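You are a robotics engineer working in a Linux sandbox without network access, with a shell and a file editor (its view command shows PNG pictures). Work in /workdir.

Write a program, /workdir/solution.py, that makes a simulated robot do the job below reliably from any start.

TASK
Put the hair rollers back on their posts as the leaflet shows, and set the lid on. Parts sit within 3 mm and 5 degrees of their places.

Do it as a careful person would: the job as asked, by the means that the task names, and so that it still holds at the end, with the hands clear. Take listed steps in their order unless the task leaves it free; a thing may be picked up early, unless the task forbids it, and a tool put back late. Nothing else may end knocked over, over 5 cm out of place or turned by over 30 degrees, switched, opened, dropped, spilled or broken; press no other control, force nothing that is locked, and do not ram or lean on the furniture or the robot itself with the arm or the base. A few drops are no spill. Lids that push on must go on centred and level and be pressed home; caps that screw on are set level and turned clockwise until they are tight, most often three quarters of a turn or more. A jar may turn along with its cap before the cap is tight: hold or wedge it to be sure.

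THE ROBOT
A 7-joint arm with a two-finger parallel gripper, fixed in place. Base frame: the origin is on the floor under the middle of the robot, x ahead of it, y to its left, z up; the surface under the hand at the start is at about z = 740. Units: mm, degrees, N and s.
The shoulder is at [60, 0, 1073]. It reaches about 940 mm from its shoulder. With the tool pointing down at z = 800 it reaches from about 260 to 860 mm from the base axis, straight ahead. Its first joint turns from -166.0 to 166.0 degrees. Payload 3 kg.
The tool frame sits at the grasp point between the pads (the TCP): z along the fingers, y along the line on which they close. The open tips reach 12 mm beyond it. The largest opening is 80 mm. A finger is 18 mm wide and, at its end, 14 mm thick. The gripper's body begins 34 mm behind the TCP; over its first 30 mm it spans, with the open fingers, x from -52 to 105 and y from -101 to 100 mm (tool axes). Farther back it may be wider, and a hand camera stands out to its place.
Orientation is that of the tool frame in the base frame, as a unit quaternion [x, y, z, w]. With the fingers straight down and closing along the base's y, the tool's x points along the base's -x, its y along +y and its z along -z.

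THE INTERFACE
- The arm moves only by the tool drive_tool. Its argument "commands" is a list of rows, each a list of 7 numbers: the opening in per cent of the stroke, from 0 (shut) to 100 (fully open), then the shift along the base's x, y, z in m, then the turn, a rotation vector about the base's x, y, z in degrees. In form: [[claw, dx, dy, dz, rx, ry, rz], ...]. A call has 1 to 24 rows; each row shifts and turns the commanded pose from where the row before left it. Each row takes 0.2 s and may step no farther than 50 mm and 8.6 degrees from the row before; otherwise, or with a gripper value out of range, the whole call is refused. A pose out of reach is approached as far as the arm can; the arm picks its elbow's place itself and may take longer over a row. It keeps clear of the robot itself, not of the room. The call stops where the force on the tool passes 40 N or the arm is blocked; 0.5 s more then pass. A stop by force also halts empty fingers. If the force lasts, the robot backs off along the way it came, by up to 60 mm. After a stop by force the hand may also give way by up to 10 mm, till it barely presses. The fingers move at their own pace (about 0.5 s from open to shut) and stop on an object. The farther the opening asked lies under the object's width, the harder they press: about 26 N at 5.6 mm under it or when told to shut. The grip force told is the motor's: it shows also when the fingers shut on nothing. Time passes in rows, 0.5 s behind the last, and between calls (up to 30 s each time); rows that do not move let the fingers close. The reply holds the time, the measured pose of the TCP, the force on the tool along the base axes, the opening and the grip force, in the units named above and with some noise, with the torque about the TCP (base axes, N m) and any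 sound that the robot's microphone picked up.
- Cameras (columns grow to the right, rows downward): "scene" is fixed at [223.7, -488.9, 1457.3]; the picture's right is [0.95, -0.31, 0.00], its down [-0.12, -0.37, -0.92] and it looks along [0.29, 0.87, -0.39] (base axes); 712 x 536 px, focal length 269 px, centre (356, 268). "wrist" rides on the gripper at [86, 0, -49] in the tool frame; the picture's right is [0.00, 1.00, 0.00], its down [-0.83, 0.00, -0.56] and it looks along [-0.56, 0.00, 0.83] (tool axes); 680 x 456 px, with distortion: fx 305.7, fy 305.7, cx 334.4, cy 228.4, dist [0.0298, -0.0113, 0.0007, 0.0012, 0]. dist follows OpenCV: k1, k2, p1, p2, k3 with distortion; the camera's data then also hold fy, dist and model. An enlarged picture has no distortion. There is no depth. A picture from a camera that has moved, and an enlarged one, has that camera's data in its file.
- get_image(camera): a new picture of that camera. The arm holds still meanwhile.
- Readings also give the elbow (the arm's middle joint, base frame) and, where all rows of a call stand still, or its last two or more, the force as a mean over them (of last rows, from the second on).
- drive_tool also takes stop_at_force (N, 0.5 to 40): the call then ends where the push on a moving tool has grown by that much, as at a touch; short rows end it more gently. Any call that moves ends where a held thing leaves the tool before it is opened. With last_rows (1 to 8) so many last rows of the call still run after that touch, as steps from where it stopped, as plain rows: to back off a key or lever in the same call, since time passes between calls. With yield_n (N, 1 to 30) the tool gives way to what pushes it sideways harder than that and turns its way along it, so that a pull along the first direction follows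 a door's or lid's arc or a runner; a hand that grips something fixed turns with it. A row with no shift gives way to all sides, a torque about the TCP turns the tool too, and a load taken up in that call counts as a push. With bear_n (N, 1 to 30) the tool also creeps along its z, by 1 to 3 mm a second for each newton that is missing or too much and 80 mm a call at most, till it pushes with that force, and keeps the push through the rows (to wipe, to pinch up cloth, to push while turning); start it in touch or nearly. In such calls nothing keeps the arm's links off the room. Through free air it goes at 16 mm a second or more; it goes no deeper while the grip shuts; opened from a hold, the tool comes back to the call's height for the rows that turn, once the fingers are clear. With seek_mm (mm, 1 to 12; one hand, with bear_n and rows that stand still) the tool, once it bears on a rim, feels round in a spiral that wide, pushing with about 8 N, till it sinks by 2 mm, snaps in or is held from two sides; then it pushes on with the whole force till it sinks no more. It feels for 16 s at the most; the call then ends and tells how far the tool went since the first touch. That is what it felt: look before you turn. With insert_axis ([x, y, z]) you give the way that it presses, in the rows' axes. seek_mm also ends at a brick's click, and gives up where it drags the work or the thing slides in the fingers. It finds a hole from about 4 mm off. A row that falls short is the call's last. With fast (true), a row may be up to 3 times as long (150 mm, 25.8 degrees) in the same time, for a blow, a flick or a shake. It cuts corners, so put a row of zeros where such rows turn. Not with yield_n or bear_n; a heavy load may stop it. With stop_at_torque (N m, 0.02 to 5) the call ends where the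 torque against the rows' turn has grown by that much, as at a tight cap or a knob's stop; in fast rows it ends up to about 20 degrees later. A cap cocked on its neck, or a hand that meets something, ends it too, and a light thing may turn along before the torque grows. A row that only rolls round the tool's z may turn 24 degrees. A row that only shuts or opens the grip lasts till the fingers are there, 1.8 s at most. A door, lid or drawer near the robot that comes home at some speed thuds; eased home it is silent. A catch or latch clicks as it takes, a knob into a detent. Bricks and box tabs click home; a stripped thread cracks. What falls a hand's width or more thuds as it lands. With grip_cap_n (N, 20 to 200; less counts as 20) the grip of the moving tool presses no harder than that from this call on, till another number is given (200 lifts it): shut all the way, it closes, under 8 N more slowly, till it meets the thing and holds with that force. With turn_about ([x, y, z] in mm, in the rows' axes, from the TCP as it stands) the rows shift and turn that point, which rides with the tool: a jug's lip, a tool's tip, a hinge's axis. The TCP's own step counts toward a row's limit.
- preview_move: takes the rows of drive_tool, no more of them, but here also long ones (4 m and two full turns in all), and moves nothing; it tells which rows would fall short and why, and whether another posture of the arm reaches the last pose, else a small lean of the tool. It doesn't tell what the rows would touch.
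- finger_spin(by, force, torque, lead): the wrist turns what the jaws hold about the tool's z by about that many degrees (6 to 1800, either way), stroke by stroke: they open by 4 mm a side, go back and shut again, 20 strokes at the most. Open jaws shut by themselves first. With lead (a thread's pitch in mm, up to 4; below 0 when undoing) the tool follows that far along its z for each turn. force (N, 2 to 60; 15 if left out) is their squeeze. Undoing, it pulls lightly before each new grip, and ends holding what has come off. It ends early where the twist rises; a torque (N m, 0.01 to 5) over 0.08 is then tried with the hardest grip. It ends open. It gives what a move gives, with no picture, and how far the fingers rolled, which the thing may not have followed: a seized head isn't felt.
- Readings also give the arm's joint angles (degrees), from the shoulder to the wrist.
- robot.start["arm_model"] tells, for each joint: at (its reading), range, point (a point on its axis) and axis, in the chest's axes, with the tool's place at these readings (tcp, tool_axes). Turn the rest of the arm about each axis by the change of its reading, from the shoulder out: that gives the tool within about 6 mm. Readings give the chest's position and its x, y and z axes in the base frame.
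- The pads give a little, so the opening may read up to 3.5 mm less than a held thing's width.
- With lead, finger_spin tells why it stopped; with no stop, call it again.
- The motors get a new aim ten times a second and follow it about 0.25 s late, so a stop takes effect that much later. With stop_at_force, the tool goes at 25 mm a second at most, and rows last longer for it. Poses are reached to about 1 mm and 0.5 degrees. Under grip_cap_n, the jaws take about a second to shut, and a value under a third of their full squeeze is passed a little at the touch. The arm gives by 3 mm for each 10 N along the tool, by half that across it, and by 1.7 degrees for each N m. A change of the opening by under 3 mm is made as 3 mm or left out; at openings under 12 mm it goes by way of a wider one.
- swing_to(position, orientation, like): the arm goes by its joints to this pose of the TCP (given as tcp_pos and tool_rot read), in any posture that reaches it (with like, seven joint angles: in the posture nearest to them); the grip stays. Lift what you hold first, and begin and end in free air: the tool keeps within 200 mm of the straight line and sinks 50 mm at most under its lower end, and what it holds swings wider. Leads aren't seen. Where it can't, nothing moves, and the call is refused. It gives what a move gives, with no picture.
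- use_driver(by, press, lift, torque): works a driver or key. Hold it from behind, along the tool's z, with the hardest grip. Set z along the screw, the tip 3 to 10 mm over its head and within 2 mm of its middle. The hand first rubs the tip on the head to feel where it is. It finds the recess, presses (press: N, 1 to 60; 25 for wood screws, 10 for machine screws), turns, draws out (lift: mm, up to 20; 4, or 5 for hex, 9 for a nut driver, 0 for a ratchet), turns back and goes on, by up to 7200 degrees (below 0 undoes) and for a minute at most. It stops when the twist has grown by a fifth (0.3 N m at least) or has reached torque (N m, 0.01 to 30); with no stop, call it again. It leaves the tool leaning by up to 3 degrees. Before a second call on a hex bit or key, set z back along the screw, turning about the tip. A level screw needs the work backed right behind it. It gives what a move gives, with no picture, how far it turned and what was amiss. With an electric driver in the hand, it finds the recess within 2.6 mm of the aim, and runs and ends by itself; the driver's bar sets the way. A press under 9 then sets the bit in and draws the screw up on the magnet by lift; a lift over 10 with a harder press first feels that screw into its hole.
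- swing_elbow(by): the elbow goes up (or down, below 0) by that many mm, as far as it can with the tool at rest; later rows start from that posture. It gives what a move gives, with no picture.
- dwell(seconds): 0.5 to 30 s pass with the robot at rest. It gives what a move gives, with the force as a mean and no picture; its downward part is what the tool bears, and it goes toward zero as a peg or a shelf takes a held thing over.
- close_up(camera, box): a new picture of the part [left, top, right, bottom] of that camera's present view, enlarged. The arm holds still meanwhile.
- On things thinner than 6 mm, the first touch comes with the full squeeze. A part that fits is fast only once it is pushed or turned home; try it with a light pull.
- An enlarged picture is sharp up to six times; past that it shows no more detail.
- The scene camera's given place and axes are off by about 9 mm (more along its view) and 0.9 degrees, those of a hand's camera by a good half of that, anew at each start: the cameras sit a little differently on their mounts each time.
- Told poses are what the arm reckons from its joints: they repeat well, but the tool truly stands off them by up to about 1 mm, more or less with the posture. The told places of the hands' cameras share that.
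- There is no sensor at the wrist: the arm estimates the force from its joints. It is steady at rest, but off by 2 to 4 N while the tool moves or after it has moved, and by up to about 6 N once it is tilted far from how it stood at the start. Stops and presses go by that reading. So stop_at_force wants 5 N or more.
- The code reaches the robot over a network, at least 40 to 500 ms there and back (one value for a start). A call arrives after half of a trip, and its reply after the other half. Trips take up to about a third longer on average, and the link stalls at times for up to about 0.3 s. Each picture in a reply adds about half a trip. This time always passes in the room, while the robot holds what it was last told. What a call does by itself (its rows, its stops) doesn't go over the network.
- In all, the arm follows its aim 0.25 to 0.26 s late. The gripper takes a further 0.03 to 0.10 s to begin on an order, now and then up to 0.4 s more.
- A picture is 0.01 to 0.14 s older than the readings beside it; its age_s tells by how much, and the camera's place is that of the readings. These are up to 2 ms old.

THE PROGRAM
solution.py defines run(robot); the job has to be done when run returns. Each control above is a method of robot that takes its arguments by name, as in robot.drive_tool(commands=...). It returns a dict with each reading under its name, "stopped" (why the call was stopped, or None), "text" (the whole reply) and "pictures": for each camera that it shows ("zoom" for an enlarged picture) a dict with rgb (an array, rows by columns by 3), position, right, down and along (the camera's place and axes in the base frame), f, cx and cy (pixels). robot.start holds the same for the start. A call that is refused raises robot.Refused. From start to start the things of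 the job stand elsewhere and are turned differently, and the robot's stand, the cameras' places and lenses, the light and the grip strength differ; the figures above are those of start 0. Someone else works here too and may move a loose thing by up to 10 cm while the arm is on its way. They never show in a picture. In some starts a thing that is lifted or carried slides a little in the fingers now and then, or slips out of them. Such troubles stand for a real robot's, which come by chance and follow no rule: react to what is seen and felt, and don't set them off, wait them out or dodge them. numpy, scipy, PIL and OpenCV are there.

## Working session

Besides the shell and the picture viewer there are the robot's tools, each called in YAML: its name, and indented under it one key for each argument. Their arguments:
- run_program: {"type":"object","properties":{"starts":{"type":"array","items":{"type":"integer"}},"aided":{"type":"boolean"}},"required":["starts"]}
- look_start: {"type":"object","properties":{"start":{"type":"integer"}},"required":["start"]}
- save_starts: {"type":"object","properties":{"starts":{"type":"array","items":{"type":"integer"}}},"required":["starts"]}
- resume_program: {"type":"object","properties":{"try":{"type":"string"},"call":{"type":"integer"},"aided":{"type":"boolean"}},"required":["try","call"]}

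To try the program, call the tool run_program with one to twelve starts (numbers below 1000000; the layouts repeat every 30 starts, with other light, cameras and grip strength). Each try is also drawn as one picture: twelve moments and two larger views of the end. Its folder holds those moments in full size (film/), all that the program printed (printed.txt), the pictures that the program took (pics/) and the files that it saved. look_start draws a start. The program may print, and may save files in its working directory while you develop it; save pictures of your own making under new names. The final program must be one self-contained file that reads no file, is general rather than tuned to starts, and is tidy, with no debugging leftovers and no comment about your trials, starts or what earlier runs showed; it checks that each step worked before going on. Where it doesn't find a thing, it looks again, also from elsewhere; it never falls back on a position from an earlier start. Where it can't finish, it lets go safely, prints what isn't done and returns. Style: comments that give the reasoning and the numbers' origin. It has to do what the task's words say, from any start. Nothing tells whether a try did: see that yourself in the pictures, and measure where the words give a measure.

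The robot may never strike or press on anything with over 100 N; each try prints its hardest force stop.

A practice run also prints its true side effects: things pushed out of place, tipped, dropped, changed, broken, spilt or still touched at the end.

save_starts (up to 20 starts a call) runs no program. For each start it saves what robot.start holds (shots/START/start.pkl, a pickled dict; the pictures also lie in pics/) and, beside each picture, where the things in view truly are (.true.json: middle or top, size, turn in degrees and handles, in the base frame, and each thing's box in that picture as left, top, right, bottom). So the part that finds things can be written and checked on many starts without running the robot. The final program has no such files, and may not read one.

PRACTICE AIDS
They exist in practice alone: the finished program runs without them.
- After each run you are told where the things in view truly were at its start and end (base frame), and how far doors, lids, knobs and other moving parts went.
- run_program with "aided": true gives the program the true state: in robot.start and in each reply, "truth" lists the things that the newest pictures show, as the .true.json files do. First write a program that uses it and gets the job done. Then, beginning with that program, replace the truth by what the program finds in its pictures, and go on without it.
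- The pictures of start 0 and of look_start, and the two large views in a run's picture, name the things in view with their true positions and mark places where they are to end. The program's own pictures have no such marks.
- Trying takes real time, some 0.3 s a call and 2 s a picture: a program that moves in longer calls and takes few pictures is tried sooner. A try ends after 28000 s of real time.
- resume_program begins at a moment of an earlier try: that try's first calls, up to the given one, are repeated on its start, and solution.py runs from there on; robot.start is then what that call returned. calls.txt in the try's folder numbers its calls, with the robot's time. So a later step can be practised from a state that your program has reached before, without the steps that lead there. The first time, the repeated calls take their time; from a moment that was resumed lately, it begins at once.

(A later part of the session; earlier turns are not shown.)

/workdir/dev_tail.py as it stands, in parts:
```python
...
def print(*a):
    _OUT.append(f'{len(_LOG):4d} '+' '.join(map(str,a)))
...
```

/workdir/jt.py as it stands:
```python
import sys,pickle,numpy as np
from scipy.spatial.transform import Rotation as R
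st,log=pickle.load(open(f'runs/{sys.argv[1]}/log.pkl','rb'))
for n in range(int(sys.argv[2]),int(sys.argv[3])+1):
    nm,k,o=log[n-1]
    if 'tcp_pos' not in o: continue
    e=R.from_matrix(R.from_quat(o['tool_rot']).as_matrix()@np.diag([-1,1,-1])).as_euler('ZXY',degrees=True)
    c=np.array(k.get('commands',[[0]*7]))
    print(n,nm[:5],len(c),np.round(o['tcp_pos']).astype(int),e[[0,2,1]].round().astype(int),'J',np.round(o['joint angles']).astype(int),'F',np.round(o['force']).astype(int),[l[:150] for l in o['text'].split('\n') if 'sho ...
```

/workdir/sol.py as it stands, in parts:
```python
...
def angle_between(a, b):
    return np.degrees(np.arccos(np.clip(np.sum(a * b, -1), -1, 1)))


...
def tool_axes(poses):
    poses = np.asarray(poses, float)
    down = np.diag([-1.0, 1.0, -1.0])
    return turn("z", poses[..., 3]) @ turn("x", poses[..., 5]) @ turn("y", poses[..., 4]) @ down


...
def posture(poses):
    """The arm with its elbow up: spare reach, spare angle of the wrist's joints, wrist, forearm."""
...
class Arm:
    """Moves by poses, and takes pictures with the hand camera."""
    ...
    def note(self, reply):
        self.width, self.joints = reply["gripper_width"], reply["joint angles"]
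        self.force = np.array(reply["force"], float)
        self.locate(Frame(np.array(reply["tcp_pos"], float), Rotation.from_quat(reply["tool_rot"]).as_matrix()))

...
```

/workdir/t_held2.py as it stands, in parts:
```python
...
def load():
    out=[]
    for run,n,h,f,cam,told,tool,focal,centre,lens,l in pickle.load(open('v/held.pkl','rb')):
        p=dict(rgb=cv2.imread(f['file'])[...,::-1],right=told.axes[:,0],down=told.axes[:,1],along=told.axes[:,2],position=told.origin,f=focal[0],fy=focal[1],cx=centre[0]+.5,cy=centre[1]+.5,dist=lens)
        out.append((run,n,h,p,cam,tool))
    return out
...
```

View /workdir/runs/034_start107/film.png

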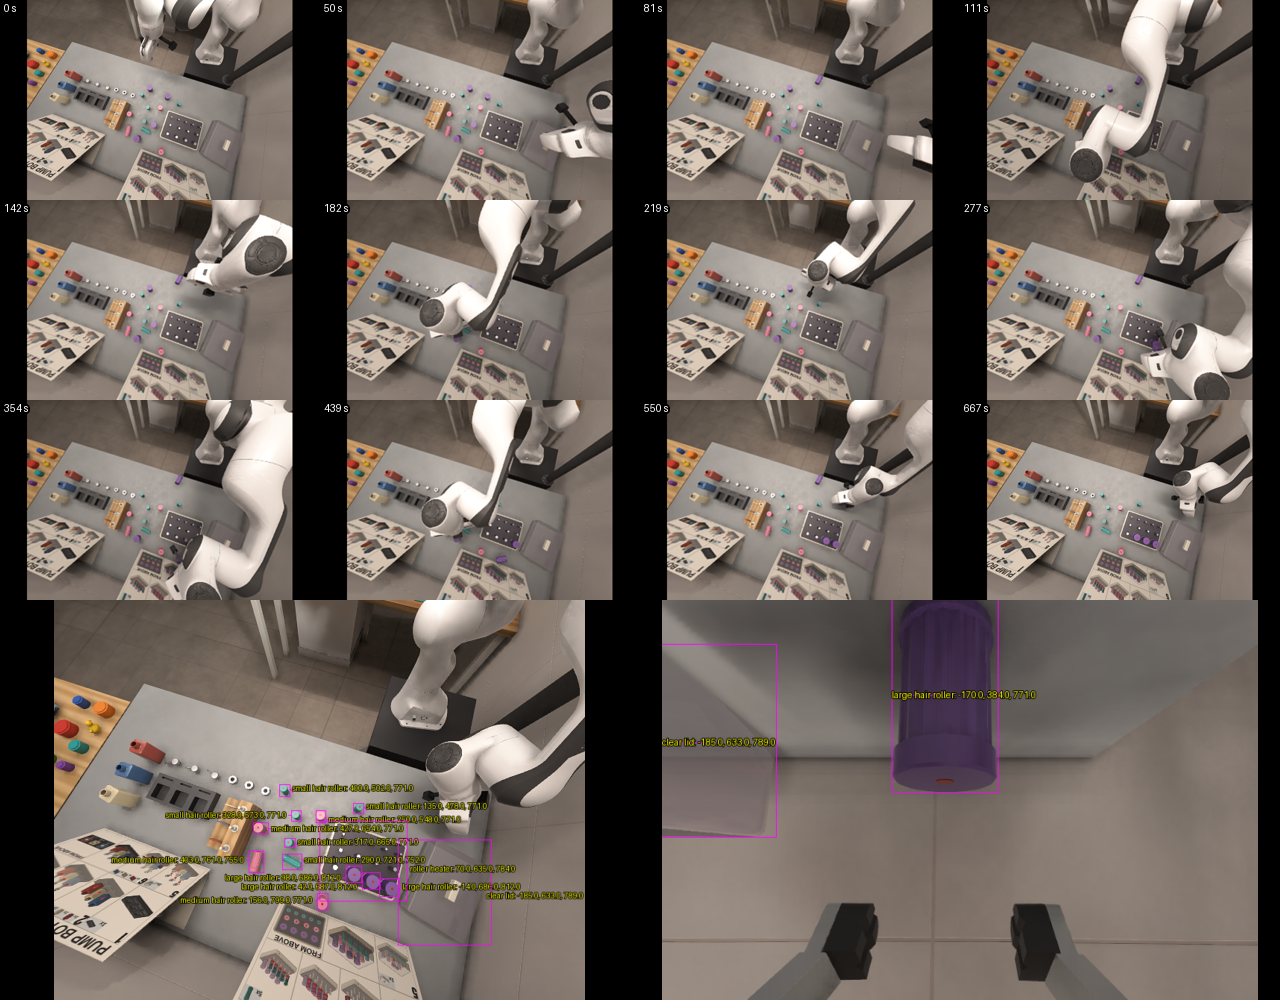

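```bash
cd /workdir; cat > t_joint3.py <<'E'
import glob,pickle,numpy as np
from sol import *
np.set_printoptions(suppress=True,linewidth=170)
D=[]
for f in sorted(glob.glob('runs/0[123]*/log.pkl')):
    try: st,log=pickle.load(open(f,'rb'))
    except Exception: continue
    if not log or len(log[0])!=3: continue
    a=Arm.__new__(Arm)
    for n,(nm,k,o) in enumerate(log,1):
        if 'joint angles' in o:
            a.note(o); D.append([*a.pose,*a.joints,'out of reach' in o['text'],int(f.split('/')[1][:3]),int(f.split('start')[1].split('/')[0]),n, "body" in o['text']])
D=np.array(D); J=D[:,6:13]
sp,sa,w,fa=posture(D[:,:6]); al=tool_axes(D[:,:6])[...,2]; bend=angle_between(fa,al)
for lo in range(0,70,5):
    m=(bend>=lo)&(bend<lo+5)
    if m.any(): print(lo,m.sum(),'j6',np.percentile(J[m,5],[0,50,100]).round(),'|j3|',np.percentile(abs(J[m,2]),[50,100]).round(),'|j5|',np.percentile(abs(J[m,4]),[50,100]).round(),'short',int(D[m,13].sum()))
print(posture(np.array([[770,61,816,-30,-49,0],[772,62,897,-30,-49,0],[652,83,924,59,-45,0.]]))[:2])
m=D[:,13]>0; seen=set()
for d,s,a,b in zip(D[m],sp[m],sa[m],bend[m]):
    key=(d[14],d[15],d[16]//25)
    if key not in seen: seen.add(key); print(d[14:],d[:6].round(),d[6:13].round(),s.round(),a.round(),b.round())
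E
python t_joint3.py | head -50; cat runs/033_start111/out.txt | cut -c1-230 | head -120
```

```text
15 3 j6 [23. 29. 29.] |j3| [17. 19.] |j5| [138. 139.] short 0
20 13 j6 [-6.  5. 33.] |j3| [25. 50.] |j5| [ 90. 143.] short 0
25 52 j6 [-7.  9. 46.] |j3| [ 21. 132.] |j5| [ 57. 125.] short 0
30 278 j6 [-33.  11.  65.] |j3| [ 22. 134.] |j5| [ 35. 129.] short 2
35 448 j6 [-26.  14.  63.] |j3| [ 20. 149.] |j5| [ 20. 146.] short 7
40 717 j6 [-4. 20. 56.] |j3| [ 20. 146.] |j5| [ 20. 118.] short 0
45 1177 j6 [-33.  25.  75.] |j3| [ 20. 151.] |j5| [ 21. 164.] short 12
50 1148 j6 [-33.  30.  80.] |j3| [ 21. 151.] |j5| [ 19. 164.] short 5
55 1301 j6 [19. 35. 65.] |j3| [ 19. 131.] |j5| [16. 84.] short 0
60 1205 j6 [26. 40. 66.] |j3| [ 17. 146.] |j5| [13. 79.] short 0
65 1186 j6 [35. 45. 86.] |j3| [ 18. 144.] |j5| [13. 80.] short 2
(array([101.53336277,  96.20023194,  66.57606401]), array([26.11797889, 31.7299078 , 45.70491683]))
[ 22. 122. 348.   1.] [364.  86. 928. -12. -10.   0.] [-15. -37.  45. 174.  39.  32.   5.] -14.0 50.0 50.0
[ 22. 122. 403.   0.] [384.  50. 927.  13.  -7.   0.] [ 100.   -9.  -87.  141.  164.  -33. -167.] -8.0 51.0 51.0
[ 23. 122.   2.   0.] [383.  50. 928.  13.  -7.   0.] [  98.   -9.  -85.  142.  164.  -33. -167.] -8.0 52.0 52.0
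[ 33. 107. 161.   0.] [209. 394. 925. 247. -19.   0.] [ 164.  -46.  -91.  134.  -43.   76. -144.] 56.0 31.0 85.0
[ 33. 107. 290.   1.] [-169.  384.  925.  157.  -27.    0.] [128.  -6.  -4. 155.  61.  16. -90.] 17.0 34.0 34.0
[ 33. 107. 300.   1.] [-169.  385.  948.  157.  -27.    0.] [152. -12. -31. 157.  41.  15. -75.] 18.0 37.0 37.0
[ 33. 108. 421.   0.] [652.  83. 924.  59. -45.  -0.] [ -43.   49.   48.   94. -164.  -33.   95.] 67.0 46.0 46.0
[ 33. 108. 425.   0.] [650.  85. 947.  58. -46.  -1.] [ -44.   46.   48.   96. -162.  -33.   96.] 65.0 46.0 46.0
[ 33. 111. 177.   0.] [392. 467. 926. 153.   4.  -1.] [164. -75. -89. 116. -80.  86. -54.] 80.0 66.0 66.0
[ 33. 111. 406.   0.] [664. 530. 925.  30.   0.   0.] [ 37.  72.  17.  25. -16.  84.  14.] 0.0 60.0 105.0
  16   refit [-7.6  1.  -0. ] 0.5 0.93
  16 posts [np.float32(9.5), np.float32(4.0)] [634.7 430.1 740.1] [-2.21 -3.16 -7.66  0.06  0.55 -0.24] 0.0781644168786307
  21  take large [462. 341. 771.] [0. 0. 1.] True [462. 341. 794.  52. -10.   0.] 2
  26    [stopped: stopped in row 5: the held thing left the tool; the commanded pose is now the measured one]
  26 Setback: the arm did not get where it was sent (stopped in row 5: the held thing left the tool; the commanded pose is now the measured one)
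  43   refit [0.2 0.4 0. ] -0.0 0.91
  51   anyhow small [743.7 210.  752.7] [-0.12 -0.99 -0.  ] 0.98 0.99
  58   anyhow large [426.3 316.6 758.6] [0.89 0.45 0.02] 0.97 0.99
  68   anyhow medium [872.8 152.1 755.6] [1.   0.06 0.01] 0.9 0.97
  70   stock [] [('s', [744.0, 210.0, 753.0], [-0.1, -1.0, -0.0], True), ('l', [426.0, 317.0, 759.0], [-0.9, -0.4, -0.0], True), ('m', [873.0, 152.0, 756.0], [1.0, 0.1, 0.0], False)] 13
  72  take large [671. 256. 771.] [0. 0. 1.] True [671. 256. 794.  45. -10.   0.] 2
  78   load 37.4 foot [ 1.1  0.1 -0.6] top [-0.2  0.1 -0.3] 1.0
  78   heater [0.1 0.3 0. ] 0.78
  80   mount 0 [687. 515. 835.  37. -10.  -0.] 1.9
  85  take large [445. 135. 771.] [0. 0. 1.] True [445. 135. 794.  23.   0.   0.] 0
  90    [stopped: stopped in row 4: the held thing left the tool; the commanded pose is now the measured one]
  90 Setback: the arm did not get where it was sent (stopped in row 4: the held thing left the tool; the commanded pose is now the measured one)
 107   refit [-0.3 -0.4 -0. ] 0.1 0.89
 115   anyhow small [743.6 210.1 752.6] [-0.12 -0.99 -0.02] 0.98 1.0
 122   anyhow large [423.4 204.8 758.3] [ 0.55 -0.83 -0.  ] 0.99 1.0
 132   anyhow large [426.4 316.7 758.3] [0.89 0.45 0.02] 0.96 0.99
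 142   anyhow medium [872.7 152.2 755.7] [1.   0.05 0.01] 0.9 0.97
 144   stock [0] [('s', [744.0, 210.0, 753.0], [-0.1, -1.0, -0.0], True), ('l', [423.0, 205.0, 758.0], [-0.6, 0.8, 0.0], True), ('l', [426.0, 317.0, 758.0], [-0.9, -0.5, -0.0], True), ('m', [873.0, 152.0, 756.0], [1.0, 0.1, 0.0], 
 146  take large [801. 170. 771.] [0. 0. 1.] True [801. 170. 794.  38.   0.   0.] 0
 152   load 37.4 foot [ 1.   0.  -0.3] top [-0.1  0.  -0.3] 0.89
 152   heater [0.  0.3 0. ] 0.82
 154   mount 1 [686. 459. 835.  45.  -0.  -0.] 2.0
 160  take large [423. 205. 758.] [-0.6  0.8  0. ] True [430. 195. 758. -57.   0.   0.] 2
 166   load 36.7 foot [ 0.7 -0.   0.1] top [ 0.7 -0.  -0.3] 0.88
 171   load 36.7 foot [ 0.9 -0.   0.1] top [ 0.9 -0.  -0.3] 0.82
 172   down [377. 452. 759. 225.  -0.   0.] 2.6 [385.3 460.  758.5] [0.71 0.7  0.  ]
 178 Setback: the arm did not get where it was sent ([16. 28. 35. 97.  6.  1.])
 195   refit [-0.  -0.4  0. ] -0.0 0.87
 203   anyhow small [743.8 210.2 752.6] [-0.13 -0.99 -0.01] 0.98 1.0
 210   anyhow large [426.2 316.5 758.5] [0.89 0.45 0.02] 0.98 0.99
 220   anyhow medium [872.7 152.2 755.8] [1.   0.06 0.01] 0.94 1.0
 222   stray large [407. 465. 766.]
 229   anyhow large [384.7 460.6 758.3] [-0.71 -0.7  -0.01] 0.95 1.0
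 232   stock [0, 1] [('s', [744.0, 210.0, 753.0], [-0.1, -1.0, -0.0], True), ('l', [426.0, 317.0, 759.0], [-0.9, -0.5, -0.0], True), ('m', [873.0, 152.0, 756.0], [1.0, 0.1, 0.0], True), ('l', [385.0, 461.0, 758.0], [0.7, 0.7, 0.0]
 235  take large [426. 317. 759.] [-0.9 -0.5 -0. ] True [415. 311. 758.  27.   0.   0.] 1
 241   load 36.7 foot [ 0.1 -0.   0.6] top [ 0.1 -0.  -0.3] 0.73
 244   load 36.7 foot [ 0.3 -0.   1. ] top [ 0.3 -0.  -0.5] 0.88
 245   down [449. 149. 759. 112.   1.   0.] 2.7 [445.3 159.3 758.7] [ 0.38 -0.92 -0.  ]
 255   anyhow large [442.7 158.1 758.6] [-0.34  0.94  0.01] 0.99 1.0
 261  take large [385. 461. 758.] [0.7 0.7 0. ] True [400. 475. 760.  45.  45.   0.] 5
 267   load 37.4 foot [0.  0.1 0. ] top [0.  0.1 0. ] 1.0
 270   load 37.4 foot [-0.9  0.1  0.7] top [ 0.   0.1 -0.2] 1.0
 271   down [385. 669. 792. 105. -45.  -0.] 3.2 [385.4 670.4 771.3] [-0.   -0.01  1.  ]
 277  take large [385. 671. 771.] [0. 0. 1.] True [385. 671. 794.  67.   0.   0.] 0
 283   load 38.2 foot [ 1.3 -0.  -0.1] top [-0.2 -0.  -0.1] 0.9
 283   heater [0.1 0.3 0. ] 0.78
 285   mount 2 [687. 403. 835.  45.   0.  -0.] 2.0
 291  take large [443. 158. 759.] [ 0.3 -0.9 -0. ] True [450. 138. 759. -70.  45.   0.] 6
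 297   load 37.4 foot [-0.6 -0.1  1.3] top [ 0.5 -0.1  0.2] 1.0
 301   load 37.4 foot [-1.8 -0.1  2.1] top [ 0.6 -0.  -0.1] 1.0
 304   load 37.4 foot [ 0.1 -0.  -0.1] top [-0.  -0.   0.1] 1.0
 305   down [475. 129. 792.  75. -42.   0.] 3.7 [474.8 129.8 771.8] [ 0. -0.  1.]
 310  take large [474. 129. 771.] [0. 0. 1.] True [474. 129. 794.  15.   0.   0.] 0
 316   load 37.1 foot [ 1.4 -0.1 -0.1] top [-0.2 -0.1 -0.1] 0.92
 316   heater [-0.   0.1  0. ] 0.77
 318   mount 3 [686. 347. 836.  45.   0.   0.] 2.2
 323  take medium [795. 231. 771.] [0. 0. 1.] True [795. 231. 794.  15.   0.   0.] 0
 329   load 32.0 foot [ 1.5  0.  -0.3] top [-0.2  0.  -0.3] 1.0
 329   heater [-0.2 -0.2  0. ] 0.64
 331   mount 4 [632. 514. 835.  38.   0.  -0.] 2.1
 336  take medium [592. 168. 771.] [0. 0. 1.] True [592. 168. 794.  15.   0.   0.] 0
 342   load 31.0 foot [ 1.   0.  -0.4] top [-0.2  0.  -0.4] 0.99
 342   heater [-0.1  0.1  0. ] 0.65
 344   mount 5 [633. 459. 835.  37.  -0.   0.] 2.0
 349  take medium [552. 236. 771.] [0. 0. 1.] True [552. 236. 794.  23.   0.   0.] 0
 355   load 32.0 foot [ 1.1 -0.  -0.3] top [-0.2 -0.  -0.3] 0.99
 355   heater [0.2 0.  0. ] 0.75
 357   mount 6 [633. 403. 835.  37.   0.   0.] 2.0
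 362  take medium [873. 152. 756.] [1.  0.1 0. ] True [850. 151. 756.   3. -20.   0.] 4
 368   load 31.3 foot [ 1.8 -0.  -0.6] top [ 1.6 -0.  -1.1] 0.94
 371   load 31.3 foot [ 1.5 -0.  -0.5] top [ 1.4 -0.  -1. ] 1.0
 372   down [445. 107. 756.  90. -20.   0.] 2.6 [445.4 129.7 755.5] [-0.01  1.    0.  ]
 383   anyhow medium [445.2 129.9 755.8] [-0.01  1.    0.  ] 1.0 1.0
 385  take medium [445. 130. 756.] [-0.  1.  0.] True [445. 151. 757.  90.  45.   0.] 6
 391   load 31.7 foot [-0.5 -0.1  0.4] top [ 0.  -0.1 -0.1] 1.0
 394   load 31.7 foot [-1.4 -0.   0.9] top [-0.1 -0.  -0.4] 1.0
 395   down [445. 159. 793.  90. -45.  -0.] 2.8 [445.  160.4 770.9] [-0.  0.  1.]
 401  take medium [445. 160. 771.] [0. 0. 1.] True [445. 160. 794.  23.   0.   0.] 0
 407 Setback: the arm did not get where it was sent ([3. 5. 0. 0. 0. 0.])
 412   load 32.0 foot [ 1.  -0.  -0.1] top [-0.1 -0.  -0. ] 0.96
 415   load 32.0 foot [ 1.2 -0.  -0. ] top [-0.2 -0.  -0. ] 0.99
 416   down [385. 340. 794.  45.  -0.  -0.] 3.2 [385.  339.9 771.3] [0.01 0.   1.  ]
 433   refit [ 0.1 -0.3 -0. ] -0.0 0.78
 441   anyhow small [743.7 210.  752.5] [-0.13 -0.99 -0.  ] 0.99 1.0
 448   anyhow medium [384.8 339.7 771.5] [0.01 0.01 1.  ] 0.89 0.97
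 448   stock [0, 1, 2, 3, 4, 5, 6] [('s', [744.0, 210.0, 753.0], [-0.1, -1.0, -0.0], True), ('m', [385.0, 340.0, 772.0], [0.0, 0.0, 1.0], True)] 6
 450  take medium [385. 340. 772.] [0. 0. 1.] True [385. 340. 795.  45.   0.   0.] 0
 456   load 32.0 foot [ 0.2 -0.   0.2] top [-0.  -0.   0.2] 1.0
 456   heater [-0.1  0.2  0. ] 0.79
 458   mount 7 [633. 347. 836.  37.  -1.   0.] 2.3
 463  take small [666. 155. 771.] [0. 0. 1.] True [666. 155. 794.  15.   0.   0.] 1
 468    [stopped: stopped in row 4: the held thing left the tool; the commanded pose is now the measured one]
 468 Setback: the arm did not get where it was sent (stopped in row 4: the held thing left the tool; the commanded pose is now the measured one)
 485   refit [ 0.  -0.1 -0. ] 0.0 0.76
 493   anyhow small [666.3 154.3 771. ] [ 0.01 -0.    1.  ] 0.94 0.97
 500   anyhow small [743.8 210.2 752.5] [0.13 0.99 0.01] 0.98 1.0
 500   stock [0, 1, 2, 3, 4, 5, 6, 7] [('s', [666.0, 154.0, 771.0], [0.0, -0.0, 1.0], True), ('s', [744.0, 210.0, 752.0], [-0.1, -1.0, -0.0], True)] 5
 502  take small [666. 154. 771.] [ 0. -0.  1.] True [667. 154. 794.  15.   0.   0.] 1
 509   load 24.8 foot [-0.2 -0.1 -0.3] top [ 0.  -0.1 -0.3] 0.93
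 509   heater [-0.1  0.3  0. ] 0.6
 511   mount 8 [584. 520. 835.  37.  -1.   0.] 1.6
 516  take small [481. 284. 771.] [0. 0. 1.] True [481. 284. 794.  38.   0.   0.] 1
 522   load 24.8 foot [ 0.1 -0.   0.1] top [-0.  -0.   0.1] 0.83
 522   heater [ 0.1 -0.4  0. ] 0.66
 524   mount 9 [585. 476. 837. 112.  -0.   0.] 2.1
 530  take small [601. 248. 771.] [0. 0. 1.] True [601. 248. 794.  38.   0.   0.] 1
 536   load 25.6 foot [ 1.  -0.   0.3] top [-0.2 -0.   0.3] 0.96
 536   heater [-0.3  0.2  0. ] 0.51
 538   mount 10 [584. 431. 835.  90.   0.   0.] 2.1
 544  take small [617.  96. 771.] [0. 0. 1.] True [617.  96. 794. -53. -10.   0.] 3
 549    [stopped: stopped in row 6: the held thing left the tool; the commanded pose is now the measured one]
 549 Setback: the arm did not get where it was sent (stopped in row 6: the held thing left the tool; the commanded pose is now the measured one)
 566   refit [ 0.3 -0.2 -0. ] 0.0 0.72
 574   anyhow small [743.7 210.  752.5] [0.12 0.99 0.01] 0.99 0.99
 580   anyhow small [572.5  53.7 752.6] [ 0.85  0.52 -0.  ] 0.99 0.98
```

```bash
cd /workdir; cat runs/033_start111/out.txt | cut -c1-200 | tail -n +121 | head -24; python jt.py 033_start111 170 181;  python jt.py 033_start111 402 409; python jt.py 033_start107 150 164
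```

```text
 580   stock [0, 1, 2, 3, 4, 5, 6, 7, 8, 9, 10] [('s', [744.0, 210.0, 752.0], [-0.1, -1.0, -0.0], True), ('s', [572.0, 54.0, 753.0], [-0.9, -0.5, 0.0], True)] 2
 582  take small [744. 210. 752.] [-0.1 -1.  -0. ] True [744. 210. 756.  83.   0.   0.] 2
 588   load 24.8 foot [-0.3  0.  -0.3] top [-0.3  0.   0.3] 0.76
 591   load 24.8 foot [-0.4  0.  -0.6] top [-0.4  0.   0.6] 0.74
 592   down [595. 190. 757. 180.   0.   0.] 2.5 [594.8 190.3 752.6] [ 1.  0. -0.]
 603   anyhow small [594.4 190.3 752.5] [1.   0.   0.01] 1.0 1.0
 606 Setback: the hand can't get at a roller
 622   refit [0.1 0.1 0. ] -0.0 0.71
 630   anyhow small [594.4 190.4 752.6] [1.   0.   0.01] 1.0 1.0
 640   anyhow small [572.3  53.9 752.9] [0.85 0.52 0.  ] 1.0 0.99
 640   stock [0, 1, 2, 3, 4, 5, 6, 7, 8, 9, 10] [('s', [594.0, 190.0, 753.0], [1.0, 0.0, 0.0], True), ('s', [572.0, 54.0, 753.0], [-0.9, -0.5, -0.0], True)] 2
 642  take small [594. 190. 753.] [1. 0. 0.] True [615. 190. 756.   0.  45.   0.] 6
 648   load 25.2 foot [-2.2 -0.1  2.3] top [ 0.5 -0.1 -0.3] 1.0
 651   load 25.2 foot [-1.3 -0.   1.1] top [ 0.2 -0.  -0.2] 0.96
 652   down [683. 187. 792.  60. -41.   0.] 3.7 [685.  190.4 771.8] [-0.01 -0.    1.  ]
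 657  take small [684. 189. 771.] [0. 0. 1.] True [684. 189. 794.  15.   0.   0.] 1
 663   load 24.8 foot [ 0.2  0.1 -0. ] top [-0.   0.1 -0. ] 0.94
 663   heater [-0.2 -0.1  0. ] 0.82
 665   mount 11 [585. 386. 836.  45.   0.   0.] 2.0
 669 Setback: the hand can't get at a roller
 684   refit [ 0. -0. -0.] 0.0 0.71
 691   anyhow small [572.5  53.8 752.5] [-0.85 -0.53 -0.  ] 0.98 0.98
 691   stock [0, 1, 2, 3, 4, 5, 6, 7, 8, 9, 10, 11] [('s', [573.0, 54.0, 753.0], [-0.9, -0.5, -0.0], True)] 1
 691 Setback: the hand can't get at a roller
170 drive 19 [377 452 783] [-135    0    0] J [ 164  -82 -104  119  -89   73 -124] F [0 0 3] []
172 drive 8 [377 452 758] [-135    0    0] J [ 164  -87 -105  118  -94   75 -124] F [ 0 -2 11] []
173 drive 2 [377 452 758] [-135    0    0] J [ 164  -87 -105  118  -94   75 -124] F [-1  1  3] []
174 drive 7 [376 452 820] [-135    0    0] J [ 162  -84  -99  120  -88   80 -124] F [1 0 3] []
175 drive 2 [378 452 823] [-135    0    0] J [ 162  -84  -98  120  -88   80 -124] F [ 0 -1  2] []
177 drive 24 [392 467 926] [153   4  -1] J [164 -75 -89 116 -80  86 -54] F [2 0 2] ['out of reach, approached as far as the arm can: row 19 (row 19: joint 1 at its end (1 is at the shoulder); short by 3.0 mm and 5.0 degrees)']
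178 drive 16 [393 467 927] [152   4  -1] J [164 -75 -89 116 -80  86 -52] F [2 0 1] ['out of reach, approached as far as the arm can: row 1 (row 1: joint 1 at its end (1 is at the shoulder); short by 2.0 mm and 3.0 degrees)']
179 drive 2 [393 467 927] [152   4  -1] J [164 -75 -89 116 -80  86 -52] F [2 0 1] []
180 drive 4 [ 393  466 1064] [152   4  -1] J [164 -67 -77 109 -68  96 -56] F [ 1 -1  1] []
181 swing 1 [ 304  341 1092] [55  0  0] J [ 53 -23   1 140   1  64   0] F [1 1 4] []
402 drive 3 [445 161 840] [22  0  0] J [  0   7  21 153  -6  21   4] F [0 0 3] []
403 drive 12 [445 160 794] [22  0  0] J [  4  16  15 151 -16  14  11] F [0 0 2] []
404 drive 5 [445 160 794] [23  0  0] J [  5  16  14 151 -17  14  12] F [0 1 0] []
405 drive 4 [445 160 824] [23  0  0] J [  2  10  18 153 -10  18   8] F [1 1 1] []
406 drive 20 [664 530 925] [30  0  0] J [ 37  72  17  25 -16  84  14] F [0 0 1] ['out of reach, approached as far as the arm can: row 19 (row 19: the arm is stretched; short by 7.0 mm and 0.0 degrees)']
407 drive 2 [666 530 925] [30  0  0] J [ 37  71  17  27 -16  83  14] F [-1  0  1] ['out of reach, approached as far as the arm can: row 1 (row 1: the arm is stretched; short by 6.0 mm and 0.0 degrees)']
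408 drive 2 [665 530 925] [30  0  0] J [ 37  71  17  26 -16  83  14] F [-1  0  1] []
409 drive 4 [664 528 948] [30  0  0] J [ 37  70  16  25 -15  86  14] F [-1  1  3] ['out of reach, approached as far as the arm can: row 1 (row 1: the arm is stretched; short by 12.0 mm and 0.0 degrees)']
150 drive 4 [ 43 791 882] [148 -10   0] J [ 94  56  -8  62  17  58 -66] F [ 0 -1  2] []
152 drive 21 [206 338 892] [67 10  0] J [101  -8 -36 155  -7  42   5] F [-1 -3  4] []
154 drive 12 [184 299 845] [27 10  0] J [ 98  -6 -33 165   7  28  32] F [ 0 -2  3] []
156 drive 24 [203 301 994] [124  -9   0] J [103 -48 -46 164 -33  52 -37] F [-1 -1  2] []
157 drive 16 [214 303 899] [-178  -20    0] J [130 -50 -84 157 -42  55 -94] F [-2 -2  4] []
159 drive 20 [199 367 877] [-99 -20   0] J [ 164  -70  -91  138  -65   90 -142] F [-2 -3  3] []
161 drive 24 [209 394 925] [-113  -19    0] J [ 164  -46  -91  134  -43   76 -144] F [ 0 -1  2] ['out of reach, approached as far as the arm can: row 5 (row 5: joint 1 at its end (1 is at the shoulder); short by 4.0 mm and 1.0 degrees)']
162 drive 20 [211 396 926] [-115  -19    0] J [ 164  -47  -91  133  -43   77 -142] F [ 1 -2  2] ['out of reach, approached as far as the arm can: row 1 (row 1: joint 1 at its end (1 is at the shoulder); short by 8.0 mm and 3.0 degrees)']
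163 drive 2 [211 396 926] [-115  -19    0] J [ 164  -47  -91  133  -43   77 -142] F [ 1 -2  3] []
164 drive 4 [ 211  397 1063] [-115  -19    0] J [ 156  -46  -73  125  -33   93 -144] F [ 0 -1  3] []
```

View /workdir/runs/033_start111/film.png

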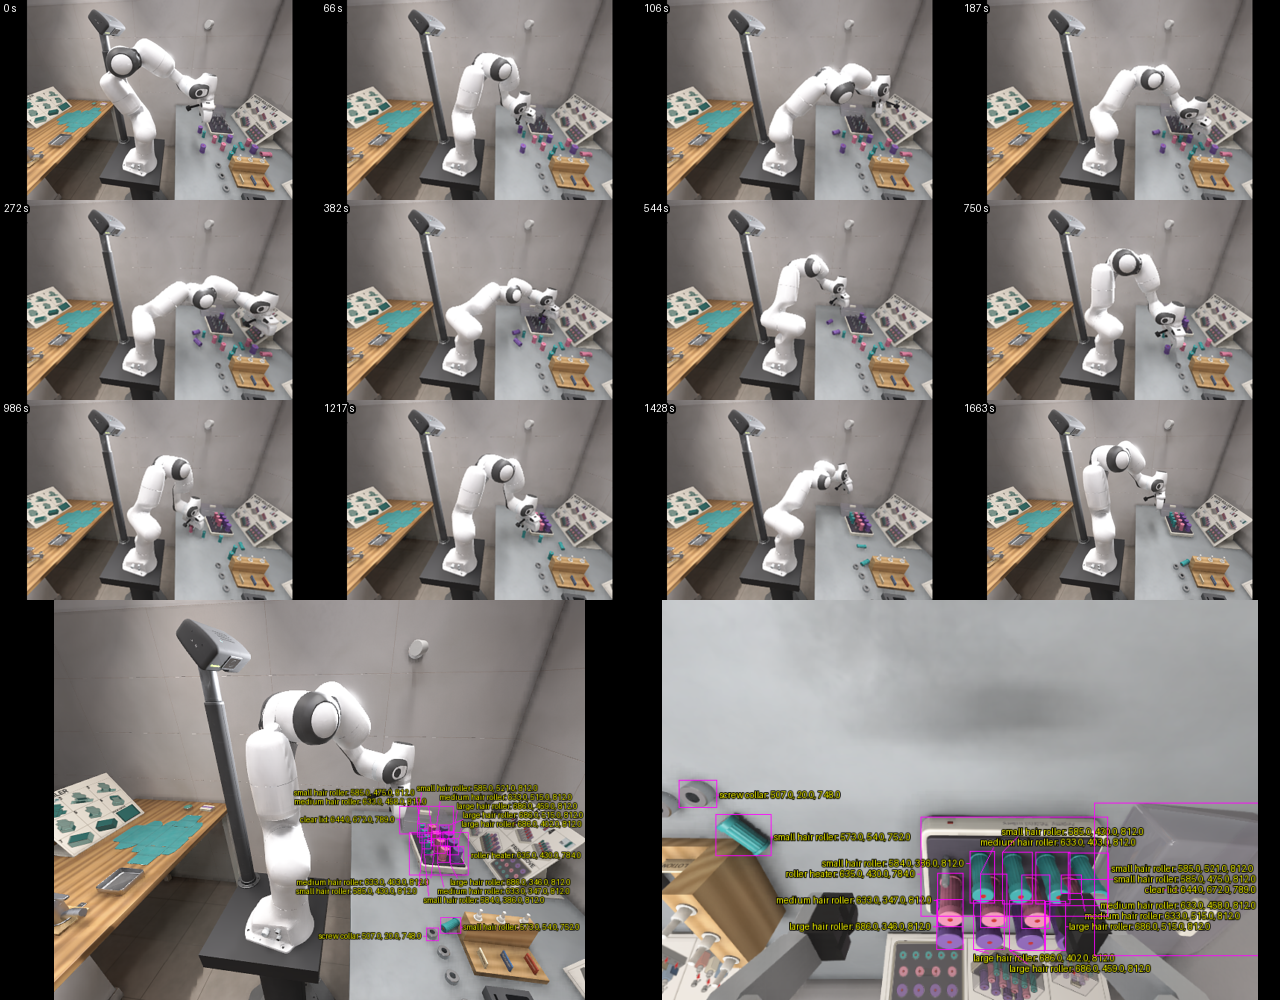

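```bash
cd /workdir; tail -22 runs/033_start111/solution.py | cut -c1-160; for d in runs/033*; do echo $d $(grep -c PROBE $d/out.txt) $(grep -c "left the tool" $d/out.txt) $(tail -1 $d/out.txt | cut -c1-80); done
```

```text
            _pk.dump((st,rec.log),open('log.pkl','wb')); open('out.txt','w').write('\n'.join(_OUT)+'\n')
            _bi.print(round(_tm.time()-t),'s;',' | '.join(l[:70] for l in _OUT if 'Setback' in l or l[5:6].isupper()))
    return run
if 'run' in globals(): run=_wrap(run)
class _DropJob(Job):
    """practice probe: lets go of a roller over the heater now and then, to exercise the recovery"""
    def mount(self, number):
        if not hasattr(self,'todo'):
            self.rng=np.random.default_rng(int(abs(self.robot.start['pictures']['scene']['position'][0])*1000))
            self.todo={int(self.rng.integers(0,4)),int(self.rng.integers(4,8)),int(self.rng.integers(8,13))}
        if number in self.todo:
            self.todo.discard(number); b=self.bench
            p=b.heater.outer([self.rng.uniform(-110,90),self.rng.uniform(-140,130),CARRY_HEIGHT])
            self.travel(np.r_[p,wound_yaws(p,[b.site.yaw+30])[0],0,0]); self.arm.open_to(80); self.held=None
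            raise Setback(f'PROBE drop {number} at {b.heater.inner(p).round()}')
        super().mount(number)
    def check_seats(self):
        super().check_seats(); self.closed=True
def _probe(robot):
    np.set_printoptions(suppress=True)
    job=_DropJob(robot); job.set_up(); job.work(); job.withdraw(); job.report()
run=_wrap(_probe)
runs/033_start101 3 0 532 Done: the rollers are on their posts and the lid is on.
runs/033_start104 2 0 556 Not done: the lid is not on.
runs/033_start107 1 2
runs/033_start108 3 0
runs/033_start111 0 8 714 Not done: the lid is not on.
runs/033_start113 3 2 607 Done: the rollers are on their posts and the lid is on.
runs/033_start119 2 6 651 Done: the rollers are on their posts and the lid is on.
runs/033_start122 3 2 529 Done: the rollers are on their posts and the lid is on.
```

```bash
cd /workdir; cat t_plan.py truths.py ed.py; nproc
```

```text
from sol import *
from truths import *
import time,sys
def bench_of(s):
    x,y,a=HEAT[s]; b=Bench(Frame.level([x,y,740],a))
    for t in things(s):
        if 'hair' in t['name']:
            sz=[z for z in SIZES if t['name'].startswith(z.name)][0]
            c=np.array(t['centre'],float)
            if t['tilt']: c[2]=740+sz.radius
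            b.loose.append(Roller(sz,c,turn('z',t['yaw']-90)[:,0] if t['tilt'] else UP))
        if 'lid' in t['name']: b.lid=Frame.level([*t['centre'][:2],740],t['yaw'])
    return b
if __name__=='__main__':
  for s in (map(int,sys.argv[1:]) if sys.argv[1:] else range(30)):
    b=bench_of(s); out=[]; t0=time.time()
    for n,seat in enumerate(seats(b.heater)):
        c=[r for r in b.loose if r.size is seat.size]
        g=[(mounting_grasp(b,r,seat),r) for r in c if r.upright]; g=[x for x in g if x[0]]
        if g:
            G,r=min(g,key=lambda x:x[0].cost)
            if G.cost>14 or abs(G.pose[4])>20: out.append(f'{n}:p{G.pose[4]:.0f}c{G.cost:.0f}')
        else:
            r=c[0]
            if r.upright: out.append(f'{n}:NOSTAND {b.heater.inner(r.middle).round()}')
            else:
                G=standing_up_grasp(b,r); C=carrying_grasp(b,r)
                out.append(f'{n}:L '+(f'su{G.cost:.0f} ' if G else '')+(f'[{C.pose[4]:.0f},{C.pose[5]:.0f},{"end" if C.span>60 else "x"},c{C.cost:.0f}]' if C else f'NONE {b.heater.inner(r.middle).round()}'))
        b.loose.remove(r); b.filled.add(n)
    G=lid_grasp(b,b.lid)
    if G: out.append(f'lid p{G.pose[4]:.0f} c{G.cost:.0f}')
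    else:
        D=lid_drag(b); out.append(f'drag {D and (D[0][3:].round(),D[1].round())} {b.heater.inner(b.lid.origin).round()}')
    print(s,' '.join(out),f'{time.time()-t0:.0f}s',flush=True)
import json
def things(s):
    out={}
    for c in ('scene','wrist'):
        for t in json.load(open(f'shots/{s}/pics/000_{c}.true.json'))['things']:
            out[(t['name'],tuple(t['centre']))]=t
    return list(out.values())
if __name__=='__main__':
  for s in range(30):
    T=things(s)
    print('--',s, {n:sum(t['name'].startswith(n) for t in T) for n in ('large','medium','small')})
    for t in T:
        if 'hair' not in t['name'] or t['tilt']>0: print('   ',t['name'],t['centre'],t['size'],t['yaw'],t['tilt'],t['foot_top_z'])
HY={0:330,1:380,2:380,3:430,4:330,5:380,6:380,8:430,9:430,10:430,11:380,12:430,13:330,14:430,15:480,16:330,18:330,19:430,20:330,21:430,22:330,24:330,25:330,26:430,27:380,28:430,29:330}
HEAT={k:(635,y,0) for k,y in HY.items()}; HEAT.update({7:(428,541,45),23:(357,612,45),17:(70,635,90)})
def sub(p,*pairs):
    s=open(p).read()
    for a,b in pairs:
        assert a in s,(p,a)
        s=s.replace(a,b)
    open(p,'w').write(s)
def cut(p,a,b,new):
    """replace from the start of a up to the start of b"""
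    s=open(p).read(); i=s.index(a); j=s.index(b,i) if b else len(s)
    open(p,'w').write(s[:i]+new+s[j:])
2
```

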